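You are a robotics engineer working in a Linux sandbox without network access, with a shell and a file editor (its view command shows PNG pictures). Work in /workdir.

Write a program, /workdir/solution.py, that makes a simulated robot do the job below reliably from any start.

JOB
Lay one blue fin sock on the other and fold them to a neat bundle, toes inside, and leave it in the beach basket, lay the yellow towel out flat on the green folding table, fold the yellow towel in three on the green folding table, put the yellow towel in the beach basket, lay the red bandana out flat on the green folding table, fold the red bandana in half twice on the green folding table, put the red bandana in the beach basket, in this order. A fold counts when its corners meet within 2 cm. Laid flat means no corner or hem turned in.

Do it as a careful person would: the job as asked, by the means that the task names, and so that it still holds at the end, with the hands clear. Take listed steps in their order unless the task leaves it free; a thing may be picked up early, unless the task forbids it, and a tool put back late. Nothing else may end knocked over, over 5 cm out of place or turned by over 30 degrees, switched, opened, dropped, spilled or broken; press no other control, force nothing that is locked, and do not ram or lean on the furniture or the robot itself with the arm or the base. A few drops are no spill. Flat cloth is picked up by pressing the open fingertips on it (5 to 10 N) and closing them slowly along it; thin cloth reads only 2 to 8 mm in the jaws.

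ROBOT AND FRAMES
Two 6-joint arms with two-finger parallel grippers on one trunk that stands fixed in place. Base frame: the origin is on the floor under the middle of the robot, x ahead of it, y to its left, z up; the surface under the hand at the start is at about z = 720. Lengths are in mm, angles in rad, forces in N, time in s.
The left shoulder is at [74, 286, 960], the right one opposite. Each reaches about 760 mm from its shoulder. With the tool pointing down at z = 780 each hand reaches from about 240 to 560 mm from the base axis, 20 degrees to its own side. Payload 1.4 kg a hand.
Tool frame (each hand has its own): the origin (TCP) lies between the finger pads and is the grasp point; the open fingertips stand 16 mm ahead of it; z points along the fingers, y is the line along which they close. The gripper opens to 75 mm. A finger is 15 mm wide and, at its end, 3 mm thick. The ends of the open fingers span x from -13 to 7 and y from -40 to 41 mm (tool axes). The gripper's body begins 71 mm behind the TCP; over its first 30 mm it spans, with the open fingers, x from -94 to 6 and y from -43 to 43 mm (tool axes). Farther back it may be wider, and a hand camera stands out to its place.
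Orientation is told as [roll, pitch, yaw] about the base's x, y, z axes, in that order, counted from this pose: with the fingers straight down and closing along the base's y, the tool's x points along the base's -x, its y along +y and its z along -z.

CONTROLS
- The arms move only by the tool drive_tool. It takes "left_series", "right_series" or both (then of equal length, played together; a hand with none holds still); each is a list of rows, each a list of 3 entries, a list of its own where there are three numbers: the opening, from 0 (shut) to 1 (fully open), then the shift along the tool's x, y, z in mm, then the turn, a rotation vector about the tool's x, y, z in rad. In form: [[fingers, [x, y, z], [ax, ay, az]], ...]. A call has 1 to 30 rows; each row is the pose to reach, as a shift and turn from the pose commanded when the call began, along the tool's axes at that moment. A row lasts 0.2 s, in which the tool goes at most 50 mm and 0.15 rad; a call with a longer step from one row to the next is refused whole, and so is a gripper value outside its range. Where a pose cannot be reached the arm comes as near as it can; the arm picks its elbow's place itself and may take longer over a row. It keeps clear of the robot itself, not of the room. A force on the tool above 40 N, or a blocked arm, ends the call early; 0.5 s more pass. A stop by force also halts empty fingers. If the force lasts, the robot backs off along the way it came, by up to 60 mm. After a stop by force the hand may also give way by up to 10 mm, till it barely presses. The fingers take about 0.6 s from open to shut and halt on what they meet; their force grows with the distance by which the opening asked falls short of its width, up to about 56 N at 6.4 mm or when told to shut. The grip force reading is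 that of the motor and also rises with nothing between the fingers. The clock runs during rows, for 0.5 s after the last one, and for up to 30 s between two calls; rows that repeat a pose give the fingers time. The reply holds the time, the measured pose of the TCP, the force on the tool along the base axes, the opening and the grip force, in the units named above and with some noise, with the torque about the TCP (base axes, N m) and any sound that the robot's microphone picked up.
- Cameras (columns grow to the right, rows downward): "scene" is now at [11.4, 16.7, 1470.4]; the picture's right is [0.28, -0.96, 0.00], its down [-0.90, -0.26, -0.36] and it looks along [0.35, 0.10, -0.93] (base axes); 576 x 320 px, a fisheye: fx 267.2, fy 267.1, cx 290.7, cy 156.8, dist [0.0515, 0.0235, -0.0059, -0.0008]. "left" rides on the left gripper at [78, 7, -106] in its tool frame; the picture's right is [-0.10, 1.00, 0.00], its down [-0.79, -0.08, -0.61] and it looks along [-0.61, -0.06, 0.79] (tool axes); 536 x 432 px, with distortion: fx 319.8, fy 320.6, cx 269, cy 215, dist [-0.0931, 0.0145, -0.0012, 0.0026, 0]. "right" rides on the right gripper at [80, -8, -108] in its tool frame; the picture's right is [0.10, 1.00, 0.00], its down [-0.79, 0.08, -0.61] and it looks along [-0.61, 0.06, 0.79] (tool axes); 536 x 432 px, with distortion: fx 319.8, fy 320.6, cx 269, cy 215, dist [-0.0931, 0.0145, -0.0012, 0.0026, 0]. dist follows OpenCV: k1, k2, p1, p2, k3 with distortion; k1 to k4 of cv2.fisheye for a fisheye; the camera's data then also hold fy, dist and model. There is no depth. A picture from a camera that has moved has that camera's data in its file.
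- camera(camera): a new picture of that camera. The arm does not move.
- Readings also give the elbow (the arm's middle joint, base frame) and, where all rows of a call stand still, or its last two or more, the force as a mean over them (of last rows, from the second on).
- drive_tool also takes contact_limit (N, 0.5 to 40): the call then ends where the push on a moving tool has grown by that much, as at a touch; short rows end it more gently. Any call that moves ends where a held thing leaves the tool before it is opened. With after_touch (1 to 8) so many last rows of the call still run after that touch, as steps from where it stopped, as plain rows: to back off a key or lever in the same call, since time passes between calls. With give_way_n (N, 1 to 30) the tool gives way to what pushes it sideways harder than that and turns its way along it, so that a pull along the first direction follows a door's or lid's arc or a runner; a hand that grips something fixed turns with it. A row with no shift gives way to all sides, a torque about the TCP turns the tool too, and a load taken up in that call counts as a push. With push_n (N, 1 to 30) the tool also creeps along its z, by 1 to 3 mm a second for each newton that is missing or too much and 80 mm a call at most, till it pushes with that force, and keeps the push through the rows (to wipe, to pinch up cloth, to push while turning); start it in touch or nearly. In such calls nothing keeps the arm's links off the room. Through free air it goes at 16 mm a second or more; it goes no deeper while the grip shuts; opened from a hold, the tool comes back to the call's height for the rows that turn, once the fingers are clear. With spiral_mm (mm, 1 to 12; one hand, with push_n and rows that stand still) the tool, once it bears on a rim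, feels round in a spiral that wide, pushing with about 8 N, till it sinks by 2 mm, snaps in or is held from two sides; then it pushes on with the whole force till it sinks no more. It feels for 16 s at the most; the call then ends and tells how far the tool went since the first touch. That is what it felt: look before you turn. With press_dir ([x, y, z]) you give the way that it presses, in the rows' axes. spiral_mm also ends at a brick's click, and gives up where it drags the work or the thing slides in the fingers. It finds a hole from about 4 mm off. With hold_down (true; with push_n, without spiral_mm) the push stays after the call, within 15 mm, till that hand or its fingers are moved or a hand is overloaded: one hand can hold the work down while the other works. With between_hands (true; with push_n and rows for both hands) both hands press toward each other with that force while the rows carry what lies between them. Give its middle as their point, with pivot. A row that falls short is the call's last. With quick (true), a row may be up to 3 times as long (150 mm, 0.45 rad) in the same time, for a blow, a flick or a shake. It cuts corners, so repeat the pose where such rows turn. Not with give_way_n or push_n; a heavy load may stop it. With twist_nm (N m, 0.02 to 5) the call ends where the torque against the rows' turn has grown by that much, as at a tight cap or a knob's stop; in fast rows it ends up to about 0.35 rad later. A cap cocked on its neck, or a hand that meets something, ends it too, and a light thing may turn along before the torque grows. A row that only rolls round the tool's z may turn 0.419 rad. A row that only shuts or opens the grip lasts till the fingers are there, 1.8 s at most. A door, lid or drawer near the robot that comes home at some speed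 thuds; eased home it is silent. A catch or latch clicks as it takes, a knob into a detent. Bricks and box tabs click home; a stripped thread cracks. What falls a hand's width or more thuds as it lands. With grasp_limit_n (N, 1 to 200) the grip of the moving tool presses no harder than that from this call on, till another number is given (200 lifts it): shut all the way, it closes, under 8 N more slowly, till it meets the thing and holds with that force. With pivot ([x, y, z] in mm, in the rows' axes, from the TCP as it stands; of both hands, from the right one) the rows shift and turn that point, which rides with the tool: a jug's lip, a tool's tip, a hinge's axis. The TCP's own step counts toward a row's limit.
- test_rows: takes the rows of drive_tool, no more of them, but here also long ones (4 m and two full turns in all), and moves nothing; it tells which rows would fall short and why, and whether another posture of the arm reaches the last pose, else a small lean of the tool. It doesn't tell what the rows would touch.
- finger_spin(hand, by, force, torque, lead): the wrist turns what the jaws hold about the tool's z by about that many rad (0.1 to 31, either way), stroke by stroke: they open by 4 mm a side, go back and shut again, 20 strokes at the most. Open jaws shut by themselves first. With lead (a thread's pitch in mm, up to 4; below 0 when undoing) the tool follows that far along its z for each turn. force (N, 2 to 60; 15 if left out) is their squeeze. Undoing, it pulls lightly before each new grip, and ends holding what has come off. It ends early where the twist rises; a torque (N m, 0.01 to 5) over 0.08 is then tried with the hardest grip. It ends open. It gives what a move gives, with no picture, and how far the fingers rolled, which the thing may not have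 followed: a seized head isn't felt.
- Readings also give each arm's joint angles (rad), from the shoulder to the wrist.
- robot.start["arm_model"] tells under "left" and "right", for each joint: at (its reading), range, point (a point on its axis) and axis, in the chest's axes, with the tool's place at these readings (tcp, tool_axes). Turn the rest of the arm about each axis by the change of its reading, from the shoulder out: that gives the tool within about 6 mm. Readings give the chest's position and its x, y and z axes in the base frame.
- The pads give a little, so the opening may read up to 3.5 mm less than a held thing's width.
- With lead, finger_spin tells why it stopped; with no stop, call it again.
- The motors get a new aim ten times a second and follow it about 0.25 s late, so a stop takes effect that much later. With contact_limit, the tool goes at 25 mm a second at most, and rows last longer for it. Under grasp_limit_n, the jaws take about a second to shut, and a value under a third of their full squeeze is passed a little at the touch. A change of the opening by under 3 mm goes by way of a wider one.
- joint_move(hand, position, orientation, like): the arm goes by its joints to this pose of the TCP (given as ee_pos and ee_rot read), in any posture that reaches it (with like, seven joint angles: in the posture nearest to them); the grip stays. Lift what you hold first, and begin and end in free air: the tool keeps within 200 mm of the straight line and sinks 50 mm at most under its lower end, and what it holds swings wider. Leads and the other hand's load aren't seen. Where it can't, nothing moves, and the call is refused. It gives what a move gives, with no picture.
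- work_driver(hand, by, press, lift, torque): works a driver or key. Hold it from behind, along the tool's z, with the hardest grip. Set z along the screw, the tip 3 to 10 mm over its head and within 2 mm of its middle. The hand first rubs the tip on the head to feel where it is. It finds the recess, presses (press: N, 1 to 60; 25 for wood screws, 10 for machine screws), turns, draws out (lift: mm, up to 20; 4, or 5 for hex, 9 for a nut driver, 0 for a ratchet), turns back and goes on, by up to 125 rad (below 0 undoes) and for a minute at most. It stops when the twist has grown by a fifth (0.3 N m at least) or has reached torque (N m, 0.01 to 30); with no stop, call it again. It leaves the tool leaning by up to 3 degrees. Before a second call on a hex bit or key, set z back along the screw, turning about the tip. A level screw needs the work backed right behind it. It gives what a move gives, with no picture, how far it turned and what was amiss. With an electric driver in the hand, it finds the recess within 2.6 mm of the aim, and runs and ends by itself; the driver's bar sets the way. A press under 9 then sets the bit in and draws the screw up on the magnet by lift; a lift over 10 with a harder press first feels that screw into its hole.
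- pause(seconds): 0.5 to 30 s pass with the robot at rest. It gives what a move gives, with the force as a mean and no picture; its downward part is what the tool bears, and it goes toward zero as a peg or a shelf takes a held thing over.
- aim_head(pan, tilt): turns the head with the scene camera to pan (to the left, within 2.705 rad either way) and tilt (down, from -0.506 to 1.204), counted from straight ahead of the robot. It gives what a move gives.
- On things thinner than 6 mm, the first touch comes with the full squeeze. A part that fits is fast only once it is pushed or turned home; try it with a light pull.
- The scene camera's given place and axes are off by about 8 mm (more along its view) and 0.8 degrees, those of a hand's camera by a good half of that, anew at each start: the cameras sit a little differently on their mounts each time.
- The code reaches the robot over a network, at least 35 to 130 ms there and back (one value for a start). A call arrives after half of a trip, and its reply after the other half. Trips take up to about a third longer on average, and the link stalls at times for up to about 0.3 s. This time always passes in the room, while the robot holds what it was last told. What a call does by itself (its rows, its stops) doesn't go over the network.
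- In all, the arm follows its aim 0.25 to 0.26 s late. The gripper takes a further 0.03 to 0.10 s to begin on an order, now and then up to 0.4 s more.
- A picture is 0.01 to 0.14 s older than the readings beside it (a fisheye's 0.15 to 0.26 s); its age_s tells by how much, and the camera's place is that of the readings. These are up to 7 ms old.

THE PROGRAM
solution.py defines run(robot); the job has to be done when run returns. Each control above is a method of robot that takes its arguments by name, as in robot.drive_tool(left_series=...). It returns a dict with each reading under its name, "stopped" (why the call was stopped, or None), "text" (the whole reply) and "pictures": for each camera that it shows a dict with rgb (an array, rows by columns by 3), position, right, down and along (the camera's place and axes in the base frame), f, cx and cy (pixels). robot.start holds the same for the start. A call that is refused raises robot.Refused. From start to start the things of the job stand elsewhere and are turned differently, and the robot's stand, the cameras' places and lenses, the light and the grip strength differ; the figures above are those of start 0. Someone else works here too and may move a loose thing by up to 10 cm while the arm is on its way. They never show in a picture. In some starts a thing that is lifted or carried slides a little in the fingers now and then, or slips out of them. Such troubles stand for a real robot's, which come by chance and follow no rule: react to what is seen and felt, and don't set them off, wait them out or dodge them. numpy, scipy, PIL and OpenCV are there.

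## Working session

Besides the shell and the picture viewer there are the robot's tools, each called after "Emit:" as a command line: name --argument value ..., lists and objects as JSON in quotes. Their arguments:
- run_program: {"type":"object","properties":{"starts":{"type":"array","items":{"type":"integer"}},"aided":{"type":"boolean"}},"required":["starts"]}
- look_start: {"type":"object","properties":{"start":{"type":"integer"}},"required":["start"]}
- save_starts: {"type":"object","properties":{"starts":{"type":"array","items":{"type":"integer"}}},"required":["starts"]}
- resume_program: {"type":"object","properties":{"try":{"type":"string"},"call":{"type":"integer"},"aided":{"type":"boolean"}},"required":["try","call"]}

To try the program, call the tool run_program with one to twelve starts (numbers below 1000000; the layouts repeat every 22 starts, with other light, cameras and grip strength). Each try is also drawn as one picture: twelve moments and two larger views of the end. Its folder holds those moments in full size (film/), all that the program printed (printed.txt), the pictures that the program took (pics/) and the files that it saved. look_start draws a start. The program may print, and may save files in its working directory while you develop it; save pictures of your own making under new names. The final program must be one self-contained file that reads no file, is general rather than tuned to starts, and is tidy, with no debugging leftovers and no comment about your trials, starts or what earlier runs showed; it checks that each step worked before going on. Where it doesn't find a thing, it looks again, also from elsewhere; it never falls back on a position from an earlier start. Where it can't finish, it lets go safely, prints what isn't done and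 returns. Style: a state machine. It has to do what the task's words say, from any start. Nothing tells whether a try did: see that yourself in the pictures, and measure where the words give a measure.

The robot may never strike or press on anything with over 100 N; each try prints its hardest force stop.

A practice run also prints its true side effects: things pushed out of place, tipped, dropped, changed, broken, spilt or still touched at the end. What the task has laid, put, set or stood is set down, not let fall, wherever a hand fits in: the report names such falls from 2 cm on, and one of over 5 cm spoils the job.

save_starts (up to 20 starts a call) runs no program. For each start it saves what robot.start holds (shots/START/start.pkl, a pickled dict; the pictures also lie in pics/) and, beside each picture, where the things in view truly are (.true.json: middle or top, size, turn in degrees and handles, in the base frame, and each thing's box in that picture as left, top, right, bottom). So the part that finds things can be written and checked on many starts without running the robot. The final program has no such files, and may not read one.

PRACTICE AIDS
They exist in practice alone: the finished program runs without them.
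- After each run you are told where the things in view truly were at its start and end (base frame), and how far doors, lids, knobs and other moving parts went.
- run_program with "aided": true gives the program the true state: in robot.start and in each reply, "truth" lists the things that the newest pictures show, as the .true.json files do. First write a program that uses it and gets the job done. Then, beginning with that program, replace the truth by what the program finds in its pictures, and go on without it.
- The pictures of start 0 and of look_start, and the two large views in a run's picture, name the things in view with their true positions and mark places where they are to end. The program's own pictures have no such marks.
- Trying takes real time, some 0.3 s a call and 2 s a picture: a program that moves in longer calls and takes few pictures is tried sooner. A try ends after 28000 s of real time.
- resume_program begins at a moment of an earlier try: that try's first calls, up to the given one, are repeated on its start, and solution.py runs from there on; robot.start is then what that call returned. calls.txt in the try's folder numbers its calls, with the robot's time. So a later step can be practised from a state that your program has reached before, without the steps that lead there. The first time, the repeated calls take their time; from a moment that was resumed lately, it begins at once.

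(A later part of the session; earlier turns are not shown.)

```bash
cd /workdir && cat src/k_fold.py
```

```text
# ---------------------------------------------------------------- folding towel and bandana

# The way of a hand through a fold: share of the stroke, of the arc's height, of the hand's turn and of its extra tilt.
FLIP = ((0.04, 0.17, 0.0, 0.3), (0.14, 0.57, 0.05, 0.8), (0.3, 1.0, 0.3, 1.0), (0.45, 1.0, 0.55, 1.0),
        (0.6, 1.0, 0.8, 1.0), (0.8, 0.62, 1.0, 0.7), (0.93, 0.2, 1.0, 0.3), (1.0, 0.0, 1.0, 0.0))
FLIP_TILT = 0.5
# The way of a hand that draws a folded cloth up to the basket and into it:
# ahead of its middle, aside from it, height, and turn.
DRAW_UP = ((130, -400, 25, 0.0), (90, -290, 25, 0.0), (82, -225, 100, 0.0))
DRAW_IN = ((82, -140, 100, 0.0), (72, -50, 85, 0.17), (37, 20, 70, 0.44), (-33, 60, 48, 0.7), (-85, 72, 36, 0.75))


class Fold:
    """A fold in half: a cloth's two back corners are turned over onto the two front ones."""

    def __init__(self, quad, level):
        self.level, self.targets, self.front = level, {}, quad.corners[1:3]
        for held, other in (quad.corners[:2], quad.corners[:1:-1]):
            along, back = sorted(other.sides, key=lambda side: abs(side @ quad.way))
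            self.targets[held] = other.point, along, -back

    def path(self, grips, starts, bites):
        """The path on which the hands, holding so far inside their corners, turn them over onto the targets."""
        steps = [{} for _ in FLIP]
        for hand, grip in grips.items():
            start, (point, along, way) = starts[hand], self.targets[grip.spot]
            across, back = sorted(grip.spot.sides, key=lambda side: side @ way)
            end = point + (bites[hand] @ across) * along - (bites[hand] @ back - 4) * way
            turn = wrap(heading(way) + heading(back) - heading(grip.spot.inward) - heading(grip.spot.closing(start)))
            arc = min(103.0, 0.45 * dist(end, start[:2]))
            for wishes, (gone, up, swung, nod) in zip(steps, FLIP):
                yaw = start[YAW] + swung * turn
                wishes[hand] = (start[:2] + gone * (end - start[:2]) + 8 * math.sin(math.pi * swung) * along,
                                max(self.level + 7 + up * arc, (1 - 2 * gone) * (start[Z] - TABLE_Z)), yaw,
                                (start[TILT] + 0.4 * nod) * direction(yaw))
        return clear_path(steps, starts), steps

    def plan(self):
        """The least strained grips, each hand leaning toward the other, and their strain; no grips if none will do."""
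        pairs, best = [], (math.inf, None)
        for spots in itertools.permutations(self.targets):
            pairs += itertools.product(*([Grip(hand, spot, pose, cost - 0.5 * abs(pose[TILT]) + abs(pose[TILT] - FLIP_TILT))
                                          for cost, pose in spot.options(hand, (FLIP_TILT,))
                                          if direction(pose[YAW]) @ self.targets[spot][1] > 0]
                                         for hand, spot in zip(HANDS, spots)))
        for pair in sorted(pairs, key=lambda pair: pair[0].cost + pair[1].cost)[:5]:
            grips = dict(zip(HANDS, pair))
            try:
                path, steps = self.path(grips, {hand: grip.pose for hand, grip in grips.items()},
                                        {hand: grip.spot.depth * grip.spot.inward for hand, grip in grips.items()})
            except Setback:
                continue
            strain = max(max(abs(pose[YAW] - wishes[hand][2]), 0.6 * dist(lean_of(pose), wishes[hand][3]))
                         for hand in HANDS for pose, wishes in zip(path[hand], steps))
            if strain < best[0] - 0.1 and balls_gap(pair[0].balls, pair[1].balls).min() > ARMS_APART:
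                best = strain, grips
        return best

    def make(self, handler, grips):
        rig = handler.rig
        bites = handler.take(grips, 1.0, self.level > handler.fabric.thickness)
        rig.move(self.path(grips, {hand: rig.pose(hand) for hand in HANDS}, bites)[0], 130, 0.8)
        note("arrived", [(rig.arms[h].width, (rig.arms[h].tip() - rig.pose(h)[:3]).round(), rig.pose(h)[3:6]) for h in HANDS], level=2)  # dbg
        handler.check_held(HANDS)
        shots(rig)  # dbg
        handler.bench.smooth_out({hand: unit(self.targets[grip.spot][2] - self.targets[grip.spot][1]) for hand, grip in grips.items()})
        shots(rig); note("FOLDED", true_local("red", self.front[0].point, self.targets[grips["left"].spot][2]))  # dbg
        for corner in self.front:
            handler.flatten(corner, 2 * self.level)
            shots(rig, [min(HANDS, key=lambda h: dist(rig.pose(h)[:2], corner.point))])  # dbg


class Pleat:
    """A fold in three: the cloth is lifted a third of the way from its back hem, and that line is laid on the front hem."""

    RIDGE = 8.0

    def __init__(self, quad, level):
        self.level, self.way, self.targets = 3 * level, quad.way, {}
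        for back, front in (quad.corners[:2], quad.corners[:1:-1]):
            across = min(back.sides, key=lambda side: abs(side @ quad.way))
            self.targets[Flank(back.point + 0.34 * (front.point - back.point), quad.way, across)] = front

    def landing(self, spot, corner):
        return corner.point + (spot.INSET - 5) * spot.across - self.RIDGE * self.way

    def path(self, grips, starts):
        """The path on which the hands carry the line to a little before the hem."""
        steps = [{} for _ in FLIP]
        for hand, grip in grips.items():
            start, end = starts[hand], self.landing(grip.spot, self.targets[grip.spot]) - 15 * self.way
            for wishes, (gone, up, swung, _) in zip(steps, FLIP):
                yaw = start[YAW] + swung * wrap(heading(grip.spot.across) - start[YAW])
                wishes[hand] = (start[:2] + gone * (end - start[:2]), self.level + 8 + 98 * up, yaw, FLIP_TILT * direction(yaw))
        return clear_path(steps, starts)

    def plan(self):
        """The least strained grips and their strain; no grips if none will do."""
        grips, strain = {}, 0.0
        for hand, (spot, corner) in zip(HANDS, sorted(self.targets.items(), key=lambda target: -target[0].point[1])):
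            yaw = heading(spot.across)
            poses = [pose for _, pose in spot.options(hand, (FLIP_TILT,)) if abs(wrap(pose[YAW] - yaw)) < 1]
            end = poise(hand, self.landing(spot, corner), self.level, yaw, FLIP_TILT * spot.across)
            if not poses or end is None:
                return math.inf, None
            grips[hand] = Grip(hand, spot, poses[0], 0.0)
            strain = max(strain, abs(wrap(poses[0][YAW] - yaw)), 2 * dist(lean_of(end), FLIP_TILT * spot.across))
        return strain, grips

    def make(self, handler, grips):
        rig = handler.rig
        handler.take(grips, 1.0)
        rig.move(self.path(grips, {hand: rig.pose(hand) for hand in HANDS}), 130, 0.8)
        ends = {}
        for hand, grip in grips.items():
            pose, corner = rig.pose(hand), handler.closer(hand, self.targets[grip.spot])
            place = self.landing(grip.spot, corner) + pose[:2] - rig.arms[hand].tip()[:2]
            ends[hand] = place, self.level, pose[YAW], lean_of(pose)
        handler.both([ends], speed=80)
        handler.check_held(HANDS)
        shots(rig)  # dbg
        handler.bench.smooth_out({hand: self.way for hand in HANDS}, sweep=15)


class Folder(SheetHandler):
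    """Folds the towel or the bandana and puts it away."""

    def __init__(self, bench, fabric, manner, bed):
        """The manner is Fold or Pleat. The bed is the height of what the cloth comes to lie on in the basket."""
        super().__init__(bench, fabric)
        self.manner, self.bed = manner, bed
        self.just_tried, self.carried_off, self.set_down = False, False, False

    def carry(self, quad):
        """Takes the folded cloth into the basket, or makes it ready for that."""
        raise NotImplementedError

    def size_before(self, index):
        """The cloth's size along and across the way of this fold, before it is made."""
        return (self.fabric.creases[index - 1].size if index else self.fabric.sides)[::-1]

    def fold(self, index):
        """Slides the cloth to where the hands can make this fold, makes it, or finds it made."""
        crease, sheet, bench = self.fabric.creases[index], self.look(), self.bench
        patch, way = sheet.patch, turned(self.way, -SIDE[bench.basket_hand] * crease.turn)
        quads = [Quad(patch, hint, self.fabric.bite + 10 * (crease.layers - 1)) for hint in (way, perp(way))]
        quad = quads[0]; note("QUAD", index, patch.centre.round(), heading(quad.way), quad.sides.round(), quad.nicks().round(), quad.dent(), true_local(self.fabric.colour, quad.points[1], quad.way))  # dbg
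        if quads[0].matches(crease.size):
            self.way, self.slides, self.just_tried = quads[0].way, 0, False
            return DONE
        quad = next((quad for quad in quads if abs(quad.excess(self.size_before(index))).max() < 28), None)
        turn = quad and wrap(crease.toward - heading(quad.way))
        if quad is None or index == 0 and abs(turn) < 0.3 and max(np.subtract(sheet.flaws(), (WARP_LEEWAY, self.leeway))) > 2:
            self.remember([], diagonal=False)
            self.just_tried = False
            return UNDONE
        fold = self.manner(quad, crease.layers * self.fabric.thickness + crease.layers - 1)
        goal = np.array([min(crease.x, 465) if abs(turn) > 0.6 else crease.x, bench.midway(quad.sides[1] / 2 + 33)])
        strain, grips = fold.plan() if abs(turn) < 0.3 and not self.just_tried else (math.inf, None)
        self.just_tried = strain < (1.0 if abs(turn) < 0.1 and dist(goal, patch.centre) < 25 else 0.6)
        if self.just_tried:
            note("fold", index, strain)  # dbg
            fold.make(self, grips)
            self.way = turned(quad.way, SIDE[bench.basket_hand] * crease.turn)
        else:
            self.slide(patch, goal + 10 * unit(goal - patch.centre), turn)
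        return AGAIN

    def fetch_back(self, patch):
        """Takes the cloth out of the basket and lays it on the table."""
        bench = self.bench
        inner = patch.chart.grid[patch.chart.depth(patch.mask) > 25]
        grip = one_hand_grip(Bulk(inner[np.argmax(bench.basket.inside(inner))], (1, 0), math.pi, gap=50.0), [bench.basket_hand])
        if grip is None:
            raise Setback(f"the {self.fabric.name} lies out of reach")
        self.shift_heap(grip, np.array([520.0, bench.middle]), np.array([380.0, bench.middle]), self.bed + 8)

    def stow(self):
        """Lays the folded cloth in the basket, or finds it lying there; takes it out again if it fell in or came undone."""
        bench, size = self.bench, self.fabric.creases[-1].size
        patches = bench.look_into_basket(self.fabric.colour) if self.carried_off else []
        share = (bench.basket.inside(patches[0].cells()) > -15).mean() if patches else 0.0
        if patches: show("in" + self.fabric.name, patches[0].chart, [bench.basket.corners(), patches[0].outline], [], self.fabric.colour); note("IN", share, patches[0].area / math.prod(size), Quad(patches[0], direction(0)).sides.round(), true_local(self.fabric.colour, bench.basket.centre, bench.basket.axes[0]))  # dbg
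        if self.set_down and share > 0.85 and 0.68 < patches[0].area / math.prod(size) < 1.5:
            return DONE
        if share > 0.5:
            self.fetch_back(patches[0])
        self.carried_off = self.set_down = False
        quad = Quad(self.look().patch, self.way)
        if abs(quad.excess(size)).max() > 35:
            self.remember([], diagonal=False)
            return UNDONE
        self.carry(quad)
        return AGAIN


class TowelHandler(Folder):
    """The towel is stiff enough to hang from one end and stay folded, if all its layers are held."""

    ALL_LAYERS = 5.7

    def __init__(self, bench):
        super().__init__(bench, TOWEL, Pleat, 4.0)
        self.regrips = 0

    def berth(self):
        """Where its loose end is to touch down in the basket, beside the socks, and where the hand is to let go."""
        return [self.bench.by_basket(ahead, -math.copysign(35, self.bench.nook()[1])) for ahead in (135, -145)]

    def carry(self, quad):
        bench, rig, hand = self.bench, self.rig, self.bench.basket_hand
        grips = []
        for first, second in quad.points.reshape(2, 2, 2):
            spot = Spot((first + second) / 2, perp(second - first), 45.0 + 5 * self.regrips, 0.1, gap=60.0 + 5 * self.regrips)
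            turn = wrap(bench.basket.angle - heading(spot.inward))
            grips += [Grip(hand, spot, pose, cost + SIDE[hand] * spot.inward[1]
                           + 5 * max(0.0, abs(pose[YAW] + turn - outward(hand, bench.basket.centre)) - 1.5), turn)
                      for cost, pose in spot.options(hand)]
        grip = self.handiest(grips)
        self.take({hand: grip}, 1.0, dip=0.16 + 0.04 * self.regrips)
        held, drop = rig.pose(hand), self.fabric.sides[0] - 20
        lift = [poise(hand, held[:2] + share * drop * grip.spot.inward, height, held[YAW])
                for share, height in ((0.1, 0.4 * drop), (0.35, 0.8 * drop), (0.6, drop + 10), (0.6, drop + 90))]
        rig.move({hand: lift[:1]}, speed=150)
        note("  layers", rig.arms[hand].width)  # dbg
        if rig.arms[hand].width < self.ALL_LAYERS and self.regrips < 3:
            self.regrips += 1
            rig.move({hand: held}, speed=110)
            bench.smooth_out({hand: -grip.spot.inward}, sweep=20)
            return
        self.carried_off, self.regrips = True, 0
        rig.move({hand: lift[1:] + [poise(hand, self.berth()[0], drop + 90, held[YAW] + grip.turn)]}, speed=150)
        self.check_held([hand])
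        bench.track_basket()
        start, end = self.berth()
        path = [bench.over_rim(hand, poise(hand, start + along * unit(end - start), height + self.bed + 8, held[YAW] + grip.turn))
                for along, height in trailing(drop, dist(start, end))]
        note("stow", grip.spot.inward, rig.arms[hand].width, held[YAW] + grip.turn, [p[:6].round(1) for p in (path[0], path[-1])], (own("yellow") - rig.arms[hand].tip()).round())  # dbg
        rig.move({hand: path}, speed=130)
        self.check_held([hand])
        bench.smooth_out({hand: unit(end - start)}, sweep=5)
        self.set_down = True


class BandanaHandler(Folder):
    """The bandana would fall open if it hung, so it is drawn over the rim by the corner where its creases meet."""

    def __init__(self, bench):
        super().__init__(bench, BANDANA, Fold, 24.0)

    def carry(self, quad):
        bench, patch = self.bench, quad.patch
        corner = Quad(patch, self.way, 45.0).corners[0 if bench.basket_hand == "left" else 3]
        bearing, entry = heading(corner.point - patch.centre), bench.by_basket(*DRAW_IN[0][:2])
        goal = np.array([np.clip(entry[0], 440, 520), bench.middle])
        turn = wrap(heading(entry - goal) - bearing)
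        askew = abs(wrap(heading(entry - patch.centre) - bearing)) > 0.2 or patch.centre[0] < goal[0] - 80
        if askew and not self.slides and self.plan_slide(patch, self.course(patch, goal, 0.6 * OVERTURN * turn))[1]:
            self.slides += 1
            self.slide(patch, goal, turn)
        else:
            self.draw_in(corner, bearing)

    def draw_in(self, corner, bearing):
        """Pinches the corner that points toward this bearing, and draws the cloth over the rim."""
        bench, rig, hand = self.bench, self.rig, self.bench.basket_hand
        square = SIDE[hand] * math.pi / 2 + bench.basket.angle - bearing
        end_bearing = outward(hand, bench.by_basket(*DRAW_IN[-1][:2])) - square - SIDE[hand] * DRAW_IN[-1][3]
        grips = [Grip(hand, corner, pose, cost + max(0.0, abs(pose[YAW] - end_bearing) - 1.5)) for cost, pose in corner.options(hand)]
        self.take({hand: self.handiest(grips)}, 0.5, dip=0.04)
        held = rig.pose(hand)
        self.carried_off = True

        def poses(marks):
            return [bench.over_rim(hand, poise(hand, bench.by_basket(ahead, aside), height, held[YAW] + square + SIDE[hand] * turn))
                    for ahead, aside, height, turn in marks]

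        start = (held[:2] - bench.basket.centre) @ bench.basket.axes[1] * SIDE[hand]
        approach, entry = ([mark for mark in marks if mark[1] > start + 25] for marks in (DRAW_UP, DRAW_IN))
        rig.move({hand: [altered(held, height=25 if approach else 70)] + poses(approach)}, speed=100)
        self.check_held([hand])
        bench.track_basket()
        path = poses(entry)
        note("stow", square, [p[[0, 1, 2, 3]].round(1) for p in path[-2:]], dist(lean_of(path[-1]), 0))  # dbg
        rig.move({hand: path}, speed=100)
        self.check_held([hand])
        across = perp(direction(path[-1][YAW]))
        bench.smooth_out({hand: across * np.sign(across @ (path[-1][:2] - bench.basket.centre))}, sweep=10)
        self.set_down = True
```

```bash
cd /workdir && cat src/i_spread.py
```

```text
# ---------------------------------------------------------------- handling cloth

HANG_HEIGHT = 620.0
# How far ahead the hands are, row by row, as they swing a hanging cloth out.
SWING = (360, 440, 570, 670, 620, 535, 460, 390)
LONG_SWING = (385, 465, 597, 700, 670, 585, 500, 420)
SWING_MIDDLE = 456.0
OVERTURN = 1.06
SMOOTH_SLIDE = 5200.0
STROKE_RUN = 85.0
WARP_LEEWAY = 5.0
# How much deeper each try of a pinch goes, and how far the hand rolls onto its outer finger for it.
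PINCH_TRIES = ((0.0, 0.04), (6.0, 0.1), (10.0, 0.17), (18.0, 0.0))
LAYER_TRIES = ((3.0, 0.05), (6.0, 0.07), (12.0, 0.04), (6.0, 0.1), (12.0, 0.15))


def trailing(length, run):
    """(way gone, height) of a hand that lays a hanging cloth so that its end trails behind and does not tuck under."""
    lead = min(150.0, 0.35 * run)
    return [(0.0, length + 20), (0.3 * lead, length - 15), (lead, length - 0.5 * lead),
            ((lead + run) / 2, 0.42 * (length - 0.5 * lead)), (run - 25, 22.0), (run, 6.0)]


def upright(pose):
    """Whether there is such a pose, and the hand stands steep enough in it to press on cloth."""
    return pose is not None and dist(lean_of(pose), 0) < 0.75


def on_far_side(left, right):
    """Whether the cloth lies on the robot's side of these two spots."""
    return (left.inward + right.inward) @ perp(unit(left.point - right.point)) > 0.5


def rumpling(cells, flow, first, second):
    """How much two hands at these places push and shear, rather than pull, a cloth whose cells are to go these ways."""
    offsets = cells - np.array([first, second])[:, None]
    ahead, aside = (offsets * flow).sum(-1), (offsets * perp(flow)).sum(-1)
    load = abs(aside.mean(1)).max() / (dist(first, second) + 1)
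    return (0.5 + load) * (np.clip(ahead, 0, None)**2 + 0.4 * aside**2).min(0).mean()


class Handler:
    """Finds, takes and carries one kind of cloth."""

    def __init__(self, bench, fabric):
        self.bench, self.rig, self.fabric = bench, bench.rig, fabric
        self.chart = None

    def find(self):
        """The patches of this cloth on the table, largest first, from a view that shows them whole if any does."""
        bench, views = self.bench, []
        for wide, pan in ((False, 0.0), (True, 0.0), (True, 0.5), (True, -0.5)):
            bench.park(wide=wide)
            chart = bench.overview(pan)
            patches = chart.patches(self.fabric.colour, 3000, bench.on_table(chart))
            views.append((min((patch.real.mean() for patch in patches), default=-1.0), patches))
            if views[-1][0] > 0.97:
                break
        patches = max(views, key=lambda view: view[0])[1]
        if not patches:
            raise Setback(f"the {self.fabric.name} is not in view")
        self.chart = patches[0].chart
        return patches

    def handiest(self, grips):
        if not grips:
            raise Setback(f"the {self.fabric.name} lies out of reach")
        return min(grips, key=lambda grip: grip.cost)

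    def closer(self, hand, spot):
        """The spot as the hand's own camera sees it."""
        chart = self.bench.close_look(hand, spot.point)
        point = spot.sighted(chart.patches(self.fabric.colour, 600, self.bench.off_weave(chart)))
        if point is None:
            raise Setback(f"the {self.fabric.name} is not where it was seen")
        note("closer", hand, spot.point, point - spot.point, level=2)  # dbg
        show("close", chart, [], [point], self.fabric.colour)  # dbg
        return spot.shifted(point - spot.point)

    def left_behind(self, hand):
        """Whether a layer of cloth, with its white border, shows beyond the corner that this hand has lifted."""
        view, arm = self.rig.look_from_hand(hand), self.rig.arms[hand]
        below = view.on_plane(view.pixels(arm.tip()), TABLE_Z)[0]
        chart = Chart(view, below - 110, below + 110, 1.0)
        cloth, beyond = chart.mask(self.fabric.colour), (chart.grid - below) @ unit(np.cross(arm.frame()[1][:, 0], arm.tip() - view.origin)[:2])
        beyond *= -np.sign(beyond[cloth].sum())
        border = (chart.mask("white") & ~grown(chart.mask("green"), 4) & (chart.image[..., 1] > 0.75 * chart.image[..., 0])
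                  & (dist(chart.grid, below) > 25))
        note("  behind", hand, (beyond[cloth] > 27).sum(), (beyond[border] > 10).sum(), np.sort(dist(own(self.fabric.colour), arm.tip()))[:2].round())  # dbg
        return (beyond[cloth] > 27).sum() >= 20 and (beyond[border] > 10).sum() >= 15

    def take(self, grips, steady=0.0, layered=False, dip=0.0, pad=0.0):
        """Pinches the spots and lifts them a little; tells how far inside each spot the cloth is held.

        With steady, the inner finger keeps still, so that the rest of the cloth stays in place.
        With layered, the pinch is repeated until it has the lowest layer too.
        The pad is how much thicker than one layer all that lies under the fingers is.
        """
        bench, rig = self.bench, self.rig
        bench.travel({hand: altered(grip.pose, height=HOVER + pad, gap=70) for hand, grip in grips.items()})
        spots, bites = {hand: grip.spot for hand, grip in grips.items()}, {}
        for deeper, roll in LAYER_TRIES if layered else PINCH_TRIES:
            spots = {hand: self.closer(hand, spot) for hand, spot in spots.items()}
            poses = {hand: spot.pose(grips[hand].pose, deeper, dip + roll) for hand, spot in spots.items()}
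            halves = {hand: pose[GAP] / 2 * spots[hand].closing(pose) for hand, pose in poses.items()}
            bites.update({hand: (spot.depth + deeper) * spot.inward for hand, spot in spots.items()})
            bench.pinch(poses, self.fabric.thickness + pad, {hand: steady * half for hand, half in halves.items()})
            w0 = {h: rig.arms[h].width for h in spots}  # dbg
            lifted = {hand: altered(pose, pose[:2] + (steady + 0.3 * layered) * halves[hand], 45 if layered else 14 + pad, gap=0)
                      for hand, pose in poses.items()}
            try:
                rig.move(lifted, speed=110)
            except Setback:
                rig.move(lifted, speed=110)
            note("PINCH", self.fabric.name, deeper, roll, [(poses[h][:2].round(), round(wrap(heading(perp(grips[h].spot.inward)) - poses[h][YAW], math.pi), 2), round(poses[h][TILT], 2), w0[h], rig.arms[h].width, nearest(self.fabric.colour, rig.arms[h].tip())) for h in spots])  # dbg
            partial = [hand for hand in spots if layered and rig.arms[hand].holds() and self.left_behind(hand)]
            if partial:
                shots(rig, partial)  # dbg
                rig.move({hand: altered(lifted[hand], poses[hand][:2] + halves[hand], 9 + self.fabric.thickness)
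                          for hand in partial}, speed=110)
                bench.smooth_out({hand: -spots[hand].inward for hand in partial})
            spots = {hand: spot for hand, spot in spots.items() if not rig.arms[hand].holds()}
            if not spots:
                return bites
            rig.move({hand: altered(poses[hand], height=HOVER + pad, gap=70) for hand in spots})
        raise Setback(f"the pinch missed the {self.fabric.name}")

    def stroke(self, ends, way, rests, level):
        """Strokes the cloth this way up to the first of these ends that is in reach, and tells whether one is.

        The other hand holds the cloth, which lies so high, at one of the rests.
        """
        for end, hand, slant in itertools.product(ends, sorted(HANDS, key=lambda hand: -SIDE[hand] * way[1]), (0.0, -0.6, 0.6)):
            other, bearing = OTHER[hand], outward(hand, end)
            yaw = bearing + wrap(heading(perp(way)) + slant - bearing, math.pi)
            path = [poise(hand, end - run * way, level / 2, yaw) for run in (STROKE_RUN, 0.0)]
            if not all(map(upright, path)):
                continue
            balls = np.array([pose_balls(hand, pose) for pose in path])
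            for place, lean, twist in itertools.product(rests, (0.0, 0.4), (0.0, -0.9, 0.9)):
                rest = poise(other, place, level / 2, outward(other, place) + twist, lean * way)
                if upright(rest) and balls_gap(balls, pose_balls(other, rest)[None]).min() > ARMS_APART + 12:
                    note("stroke", hand, end.round(), way, dist(end, ends[0]), place.round())  # dbg
                    self.bench.stroke(hand, [altered(pose, gap=2) for pose in path], altered(rest, gap=40), level)
                    return True
        return False

    def flatten(self, corner, level):
        """Strokes a corner out toward its tip, and tells whether the hands reach it."""
        return self.stroke([corner.point + depth * corner.inward for depth in (-10, 0, 10, 20)], -corner.inward,
                           [corner.point + depth * corner.inward for depth in (210, 235, 185)], level)

    def check_held(self, hands):
        if not all(self.rig.arms[hand].holds() for hand in hands):
            raise Setback(f"the {self.fabric.name} slipped out of the fingers")

    def hanging_length(self, hands):
        """How far the cloth reaches down from the hands."""
        x, y, z = np.mean([self.rig.arms[hand].tip() for hand in hands], axis=0)
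        view = self.rig.look_from_head()
        ys, zs = np.meshgrid(y + np.arange(-260, 260, 4.0), np.arange(z, TABLE_Z, -4.0))
        where = view.pixels(np.stack([np.full_like(ys, x), ys, zs], -1)).astype(np.float32)
        cloth = shrunk(coloured(cv2.remap(view.image, where, None, cv2.INTER_LINEAR), self.fabric.colour), 1)
        parts = pieces(grown(cloth, 4), 300)
        if not parts:
            raise Setback(f"the {self.fabric.name} does not hang from the hands")
        return z - zs[parts[0] & cloth].min() + 4


class SheetHandler(Handler):
    """Lays out the towel or the bandana, and slides it about on the table."""

    def __init__(self, bench, fabric):
        super().__init__(bench, fabric)
        self.released, self.known, self.shunned, self.presented, self.stroked = [], [], [], [], set()
        self.diagonal, self.opened = False, False
        self.slides, self.leeway = 0, 0.0
        self.way = direction(0.0)
        self.chance = np.random.default_rng(0)

    def look(self):
        sheet = Sheet(self.find()[0], self.fabric)
        show(self.fabric.name, sheet.patch.chart, [], [sheet.patch.outline[sheet.hems > 0.5][::4] + 8 * sheet.patch.normals[sheet.hems > 0.5][::4], [c.point for c, f in sheet.corners if f > 0.5]], self.fabric.colour)  # dbg
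        return sheet

    def both(self, steps, **pace):
        """Takes both hands through a list of wishes."""
        self.rig.move(clear_path(steps, {hand: self.rig.pose(hand) for hand in HANDS}), **pace)

    def trail(self, grip, worth):
        """Hangs the cloth from one hand and draws it out across the table, so that a corner comes last."""
        rig, hand, middle = self.rig, grip.hand, self.bench.middle
        self.take({hand: grip})
        held = rig.pose(hand)
        rig.move({hand: [altered(held, height=HOVER), poise(hand, [max(held[X], 300), held[Y]], 260, held[YAW]),
                         poise(hand, (480, middle), HANG_HEIGHT)]})
        length = min(self.hanging_length([hand]), math.hypot(*self.fabric.sides) - 15)
        start, end = np.array([500, middle - 210 * SIDE[hand]]), np.array([330, middle + 250 * SIDE[hand]])
        note("length", length, lowest(self.fabric.colour, rig), level=2)  # dbg
        path = [poise(hand, start + along * unit(end - start), height)
                for along, height in trailing(length, dist(start, end))]
        rig.move({hand: path[:4]}, speed=380, turn_rate=1.6, quick=True)
        rig.move({hand: path[4:]}, speed=170)
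        self.bench.release([hand])
        self.remember([(end, worth)], diagonal=False)
        self.known.append((end + length * unit(start - end), 0.7))

    def remember(self, places, diagonal):
        """Notes where the hands let go, what those holds were worth, and whether they were opposite corners."""
        self.released, self.diagonal = [place for place, _ in places], diagonal
        self.known = [(place, 1.7 if diagonal else worth) for place, worth in places]
        self.shunned, self.presented, self.stroked, self.slides = [], [], set(), 0

    def laying_finish(self, left, right):
        """Where two hands hold the cloth up abreast, and by how much they turn for that.

        An open cloth is not taken by its far side if it is too long to be laid outward.
        """
        swing = wrap(math.pi / 2 - heading(left.point - right.point))
        lengthwise = dist(left.point, right.point) < 0.7 * self.fabric.sides[1]
        if abs(swing) > 1.2 or self.opened and lengthwise and on_far_side(left, right):
            return []
        return [(self.aloft() + [0, SIDE[hand] * dist(left.point, right.point) / 2],
                 swing + wrap(-heading(spot.inward) - swing, math.pi)) for hand, spot in zip(HANDS, (left, right))]

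    def aloft(self):
        return np.array([450.0, self.bench.middle])

    def abreast(self, grips, x, height, span):
        """The wishes of two hands that hold the cloth up square to the robot."""
        return {hand: (np.array([x, self.bench.middle + SIDE[hand] * span / 2]), height,
                       grip.pose[YAW] + grip.turn,
                       np.array([max(0.0, height - 40) / 430, -SIDE[hand] * np.clip((340 - span) / 300, 0, 0.5)]))
                for hand, grip in grips.items()}

    def plan_hoist(self, grips):
        left, right = (grips[hand].pose[:2] for hand in HANDS)
        centre, span, swing = (left + right) / 2, dist(left, right), wrap(math.pi / 2 - heading(left - right))
        steps = [{hand: (centre + share * (self.aloft() - centre) + turned(grip.pose[:2] - centre, share * swing) * (1 - 20 / span),
                         height, grip.pose[YAW] + share * grip.turn, (1 - share) * lean_of(grip.pose))
                  for hand, grip in grips.items()}
                 for share, height in ((0.0, HOVER), (0.12, 150), (0.3, 270), (0.55, 370), (0.8, 460), (1.0, 530))]
        steps[-1] = self.abreast(grips, self.aloft()[0], 530, span - 20)
        hoist = clear_path(steps, {hand: grip.pose for hand, grip in grips.items()})
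        clear_path([self.abreast(grips, x, height, span - 20) for x, height in ((670, 450), (460, 220), (self.bench.near + 40, 8))],
                   {hand: hoist[hand][-1] for hand in HANDS})
        return hoist

    def tauten(self, grips):
        """Draws the hands apart till the cloth holds them back, and tells how far apart they then are."""
        rig = self.rig
        span = dist(*(rig.pose(hand)[:2] for hand in HANDS))
        for asked in np.arange(span + 20, 1.06 * math.hypot(*self.fabric.sides), 18):
            self.both([self.abreast(grips, self.aloft()[0], 530, asked)])
            self.check_held(HANDS)
            span = dist(*(arm.tip() for arm in rig.arms.values()))
            if asked - span > 13:
                break
        return span

    def swing_out(self, grips, span, length, away):
< truncated lines 262-271 >
... self.rig.sweep(clear_path([at(*mark) for mark in marks], {hand: self.rig.pose(hand) for hand in HANDS}))
        self.both([at(end + 45, 25, 3.0), at(end, 8.0, 3.0)], speed=160)
        self.check_held(HANDS)

    def spread(self, grips, hoist, worths):
        """Hangs the cloth taut between both hands and lays it out, again if its loose corners do not land free and far off.

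        A hem that was taken on the far side is laid down there again, since it would else land turned over.
        """
        rig, bench = self.rig, self.bench
        self.take(grips)
        rig.move(hoist, turn_rate=0.7)
        span = self.tauten(grips)
        length, tries, stretched = self.hanging_length(HANDS), 1, 0.0
        note("taut", span, [(rig.arms[h].width, nearest(self.fabric.colour, rig.arms[h].tip())) for h in HANDS], "length", length, lowest(self.fabric.colour, rig), "flip", [int(g.spot.inward @ perp(grips["right"].spot.point - grips["left"].spot.point) < 0) for g in grips.values()], [round(rig.pose(h)[YAW], 1) for h in HANDS])  # dbg
        for held, hanging in (self.fabric.sides, self.fabric.sides[::-1]):
            if 0.8 * held < span < 1.04 * held and length > 0.8 * hanging:
                length, tries, stretched = min(length, hanging - 10), 3, hanging - 60
        away = tries > 1 and length < 440 and on_far_side(grips["left"].spot, grips["right"].spot)
        for attempt in range(tries):
            self.swing_out(grips, span, length, away)
            if attempt + 1 < tries:
                chart = bench.overview()
                sheets = [Sheet(patch, self.fabric) for patch in chart.patches(self.fabric.colour, 3000, bench.on_table(chart))]
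                note("  lay", stretched, [(round(f, 2), round(c.point[0] - rig.pose("left")[X])) for c, f in sheets[0].corners]); show("held", chart, [], [], self.fabric.colour)  # dbg
                if sum(freedom > 0.5 and abs(corner.point[0] - rig.pose("left")[X]) > stretched - 15 * attempt
                       for sheet in sheets for corner, freedom in sheet.corners) >= 2:
                    break
        self.remember([(rig.pose(hand)[:2], worths[grip.spot]) for hand, grip in grips.items()],
                      span > 0.92 * math.hypot(*self.fabric.sides))
        across = {hand: perp(direction(rig.pose(hand)[YAW])) for hand in HANDS}
        bench.smooth_out({hand: way * np.sign(way @ [1 if away else -1, SIDE[hand]]) for hand, way in across.items()}, sweep=30)

    def room_from_others(self):
        """How far each cell of the last chart lies from the other sheet."""
        other = self.chart.mask("red" if self.fabric is TOWEL else "yellow") & self.bench.on_table(self.chart)
        return self.chart.depth(~grown(shrunk(other, 4), 4))

    def rated_holds(self, sheet):
        """The sheet's holds, their worth amended by what the last handling showed."""
        room = self.room_from_others()
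        holds = [hold for hold in sheet.holds() if self.bench.basket.inside(hold.point) < -45 and self.chart.at(room, hold.point) > 45]
        points = [hold for hold in holds if hold.spot.pointed]
        for place, worth in self.known:
            hold = min(points, key=lambda hold: dist(hold.point, place), default=None)
            if hold and dist(hold.point, place) < 90:
                hold.worth = max(hold.worth, 0.6 * worth)
        for hold in holds:
            hold.worth *= 0.4**sum(dist(hold.point, place) < 45 for place in self.shunned)
        return holds

    def ranked_pairs(self, sheet, holds):
        pairs = []
        for pair in itertools.combinations(holds, 2):
            again = sum(any(dist(hold.point, place) < 65 for place in self.released) for hold in pair)
            novelty = (0.1, 1.0, 0.1) if self.diagonal else (1.0, 1.0, 0.4)
            kept = all(any(dist(hold.point, place) < 65 for place in self.presented) for hold in pair)
            pairs.append((sheet.promise(*pair) * self.chance.uniform(0.85, 1.15) * novelty[again] * (1 + 0.6 * kept), pair))
        least = 0.04 if self.released else 0.5
        return sorted((pair for pair in pairs if pair[0] > least), key=lambda pair: -pair[0])[:40]

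    def plan_spread(self, first, second):
        for grips in itertools.islice(two_hand_grips(first, second, self.laying_finish), 3):
            try:
                return grips, self.plan_hoist(grips)
            except Setback:
                continue
        return None

    def improve(self, sheet):
        """Picks the cloth up by its most promising holds and lays it out anew, or first turns them to the hands."""
        holds = self.rated_holds(sheet)
        pairs = self.ranked_pairs(sheet, holds)
        options = [(promise, pair, False) for promise, pair in pairs]
        if self.slides < 5 and sheet.openness() > 0.4:
            options += [(0.55 * promise, pair, True) for promise, pair in pairs[:4]]
        for promise, pair, slid in sorted(options, key=lambda option: -option[0]):
            spots = [hold.spot for hold in pair]
            if slid and self.present(sheet.patch, spots):
                return
            plan = None if slid else self.plan_spread(*spots)
            if plan:
                note("pair", promise, pairs[0][0], [round(float(h.worth), 2) for h in pair], [np.r_[g.pose[:2].round(), g.pose[3:5], g.turn] for g in plan[0].values()])  # dbg
                self.shunned += [hold.point for hold in pair]
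                self.spread(*plan, {hold.spot: hold.worth for hold in pair})
                return
        for hold in sorted(holds, key=lambda hold: -hold.worth):
            grip = one_hand_grip(hold.spot)
            if grip:
                note("single", hold.worth, grip.hand, grip.pose[[0, 1, 3, 4]])  # dbg
                self.shunned.append(hold.point)
                self.trail(grip, hold.worth)
                return
        raise Setback(f"the {self.fabric.name} lies out of reach")

    def touch_up(self, quad):
        """Strokes out the worst flaw, a curled corner or a slack side; tells whether there was a way left to try."""
        slack, nicks, level = -quad.excess(self.fabric.sides[::-1]), quad.nicks(), self.fabric.thickness
        if nicks.max() - self.leeway > max(slack.max() - 3, 11):
            choices = [(nicks.argmax(),) * 2]
        else:
            choices = itertools.permutations((slack.argmax(), (slack.argmax() + 1) % 4))
        for choice in sorted(set(choices) - self.stroked, key=lambda choice: -quad.points[choice[0], 0]):
            self.stroked.add(choice)
            end, rest = (quad.corners[i].point + 55 * quad.corners[i].inward for i in choice)
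            if choice[0] == choice[1]:
                return self.flatten(quad.corners[choice[0]], level)
            steps = np.outer((0, 25, 50, 75), unit(end - rest))
            if self.stroke(end - steps, unit(end - rest), rest + steps, level):
                return True
        return False

    def lay_out(self):
        """Touches the cloth up if it only has a wrinkle, else lays it anew, or finds it flat."""
        sheet = self.look()
        self.opened = sheet.openness() > 0.7
        if sheet.openness() > 0.8:
            quad, (warp, nick) = sheet.quad(), sheet.flaws()
            if (warp > 0 or nick > self.leeway) and warp < 50 and nick < 25 and self.touch_up(quad):
                return AGAIN
            if warp < WARP_LEEWAY and nick <= self.leeway:
                self.way, self.slides = quad.way, 0
                return DONE
            self.leeway += 0.7 * (warp < WARP_LEEWAY)
        self.improve(sheet)
        return AGAIN

    def make_room(self):
        """Moves the heap of this cloth a step further out of the working space and off the way to the basket."""
        bench, heap = self.bench, self.find()[0]
        space, entry = Rect((480.0, bench.middle), 0.0, (800.0, 540.0)), bench.by_basket(100, -170)

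        def clearance(points):
            return np.minimum(-space.inside(points), off_line(points, space.centre + [50, 0], entry) - 135)

        if (clearance(heap.cells()) < 0).mean() < 0.04 + 0.2 * bool(self.shunned):
            self.shunned = []
            return DONE
        places = self.chart.grid[::8, ::8].reshape(-1, 2)
        places = places[places[:, 0] > bench.near + 55]
        free = np.minimum.reduce([self.chart.at(self.room_from_others(), places), bench.table.inside(places), -bench.basket.inside(places)])
        places = places[free > 90]
        room = (np.minimum(clearance(places), 130) + 0.3 * np.minimum(-space.inside(places), 170)
                + 0.2 * free[free > 90] - 0.05 * dist(places, heap.centre))
        reached = {hand: (abs(dist(places, ARM_BASE[hand]) - 410) < 180) & (places @ [1, SIDE[hand] / 4] > 275) for hand in HANDS}
        aim = places[np.argmax(np.where(reached["left"] | reached["right"], room, -math.inf))]
        inner = self.chart.grid[self.chart.depth(heap.mask) > 20][::23]
        for hand in sorted(HANDS, key=lambda hand: dist(places[reached[hand]], aim).min(initial=math.inf)):
            grips = (one_hand_grip(Bulk(point, (1, 0), math.pi), [hand]) for point in inner[np.argsort(dist(inner, heap.centre))])
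            grip = next((grip for grip in grips if grip), None)
            if grip:
                own, room = places[reached[hand]], room[reached[hand]]
                end = own[dist(own, aim).argmin()]
                self.shift_heap(grip, own[np.argmax(room - 3 * abs(dist(own, end) - 90))], end)
                self.shunned = [end]
                return AGAIN
        raise Setback(f"the {self.fabric.name} lies out of reach")

    def shift_heap(self, grip, start, end, pad=8.0):
        """Lifts the cloth and lowers it into a heap that reaches from start to end."""
        hand = grip.hand
        note("shift", hand, grip.pose[:2], start, end)  # dbg
        self.take({hand: grip}, pad=pad)
        held = self.rig.pose(hand)
        marks = [(held[:2], 120), (0.7 * held[:2] + 0.3 * start, 400), (start, 480), (start, 260), (end, 110), (end, 35)]
        self.rig.move({hand: [poise(hand, place, height, outward(hand, place) + held[YAW] - outward(hand, held))
                              for place, height in marks]})
        self.bench.release([hand], gap=45)

    # -- sliding

    def present(self, patch, spots):
        """Slides the cloth toward where both hands can take these two spots, if there is such a place."""
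        first, second = (spot.point for spot in spots)
        abreast = wrap(math.pi / 2 - heading(first - second), math.pi)
        for turn in (abreast, abreast - math.copysign(math.pi, abreast)):
            ring, between = (turned(points - patch.centre, turn) for points in (patch.outline, (first + second) / 2))
            nearest_x = np.clip(600 - np.ptp(ring[:, 0]), self.bench.near + 50, 290)
            goal = np.array([nearest_x - ring[:, 0].min(), self.bench.middle - between[1]])
            if ((abs(turn) > 0.2 or dist(goal, patch.centre) > 25)
                    and self.plan_spread(*(spot.carried(patch.centre, goal, turn) for spot in spots))):
                self.slides, self.presented = self.slides + 1, [first, second]
                self.slide(patch, goal, np.clip(turn, -1.6, 1.6))
                return True
        return False

    def course(self, patch, goal, turn):
        """The places and turns of the cloth's centre on its way to the goal, giving the basket a berth."""
        marks, aside = [(patch.centre, 0.0)], unit(self.bench.by_basket(0, 1) - self.bench.basket.centre)
        for done in np.linspace(0, 1, 9)[1:]:
            place = patch.centre + done * (goal - patch.centre)
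            overlap = self.bench.basket.inside(place + turned(patch.outline - patch.centre, done * turn)).max()
            marks.append((place - max(0.0, overlap + 15) * aside, done * turn))
        return marks

    def plan_slide(self, patch, course):
        """The least rumpling with which two hands can press on the cloth and take it along, and their paths, if any."""
        chart, (goal, turn) = patch.chart, course[-1]
        cells, inner = (chart.grid[mask] - patch.centre for mask in (patch.mask, chart.depth(patch.mask) > 40))
        if not len(inner):
            return math.inf, None
        rays = [direction(angle) for angle in np.arange(0, 2 * math.pi, math.pi / 8)]
        arms = np.unique([share * inner[np.argmax(inner @ ray - narrow * abs(inner @ perp(ray)))] // 8 * 8 + 4
                          for ray in rays for share, narrow in ((1.0, 0.0), (1.0, 3.0), (0.7, 3.0))], axis=0)
        options = []
        for hand in HANDS:
            paths = [(arm, [poise(hand, place + turned(arm, angle), self.fabric.thickness / 2, angle - turn / 2)
                            for place, angle in course]) for arm in arms]
            options.append([(arm, path, np.array([pose_balls(hand, pose) for pose in path])) for arm, path in paths
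                            if all(map(upright, path))])
        flow = unit(turned(goal - patch.centre, -turn / 4) + turn * perp(cells[::37]))
        rated = [(rumpling(cells[::37], flow, left[0], right[0]), left, right) for left, right in itertools.product(*options)]
        for rumple, left, right in sorted(rated, key=lambda option: option[0]):
            if balls_gap(left[2], right[2]).min() > ARMS_APART + 8 * self.rig.clashes:
                return rumple, {hand: [altered(pose, gap=55) for pose in option[1]] for hand, option in zip(HANDS, (left, right))}
        return math.inf, None

    def slide(self, patch, goal, turn):
        """Slides the lying cloth under the fingertips toward the goal, as far as it goes smoothly in one stroke."""
        best = (math.inf, None, None)
        for shift, twist, toll in ((1.0, 1.0, 1.0), (1.0, 0.55, 1.15), (0.5, 0.55, 1.25), (0.5, 0.3, 1.6), (1.0, 0.0, 4.0)):
            if best[0] > SMOOTH_SLIDE * toll:
                course = self.course(patch, patch.centre + shift * (goal - patch.centre), OVERTURN * twist * turn)
                rumple, paths = self.plan_slide(patch, course)
                note("  rumple", shift, twist, rumple, level=2)  # dbg
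                best = min(best, (toll * max(rumple, SMOOTH_SLIDE), course, paths), key=lambda option: option[0])
        _, course, paths = best
        if not paths:
            raise Setback(f"the {self.fabric.name} cannot be slid from where it lies")
        goal, turn = course[-1][0], course[-1][1] / OVERTURN
        note("slide", patch.centre, goal, turn, round(best[0]), [np.r_[p[0][:2], p[-1][:2]].round() for p in paths.values()])  # dbg
        self.bench.slide(paths, self.fabric.thickness)
        self.rig.clashes = 0

        def moved(place):
            return goal + turned(place - patch.centre, turn)

        for places in self.released, self.shunned, self.presented:
            places[:] = map(moved, places)
        self.known = [(moved(place), worth) for place, worth in self.known]
        self.way, self.stroked = turned(self.way, turn), set()
```

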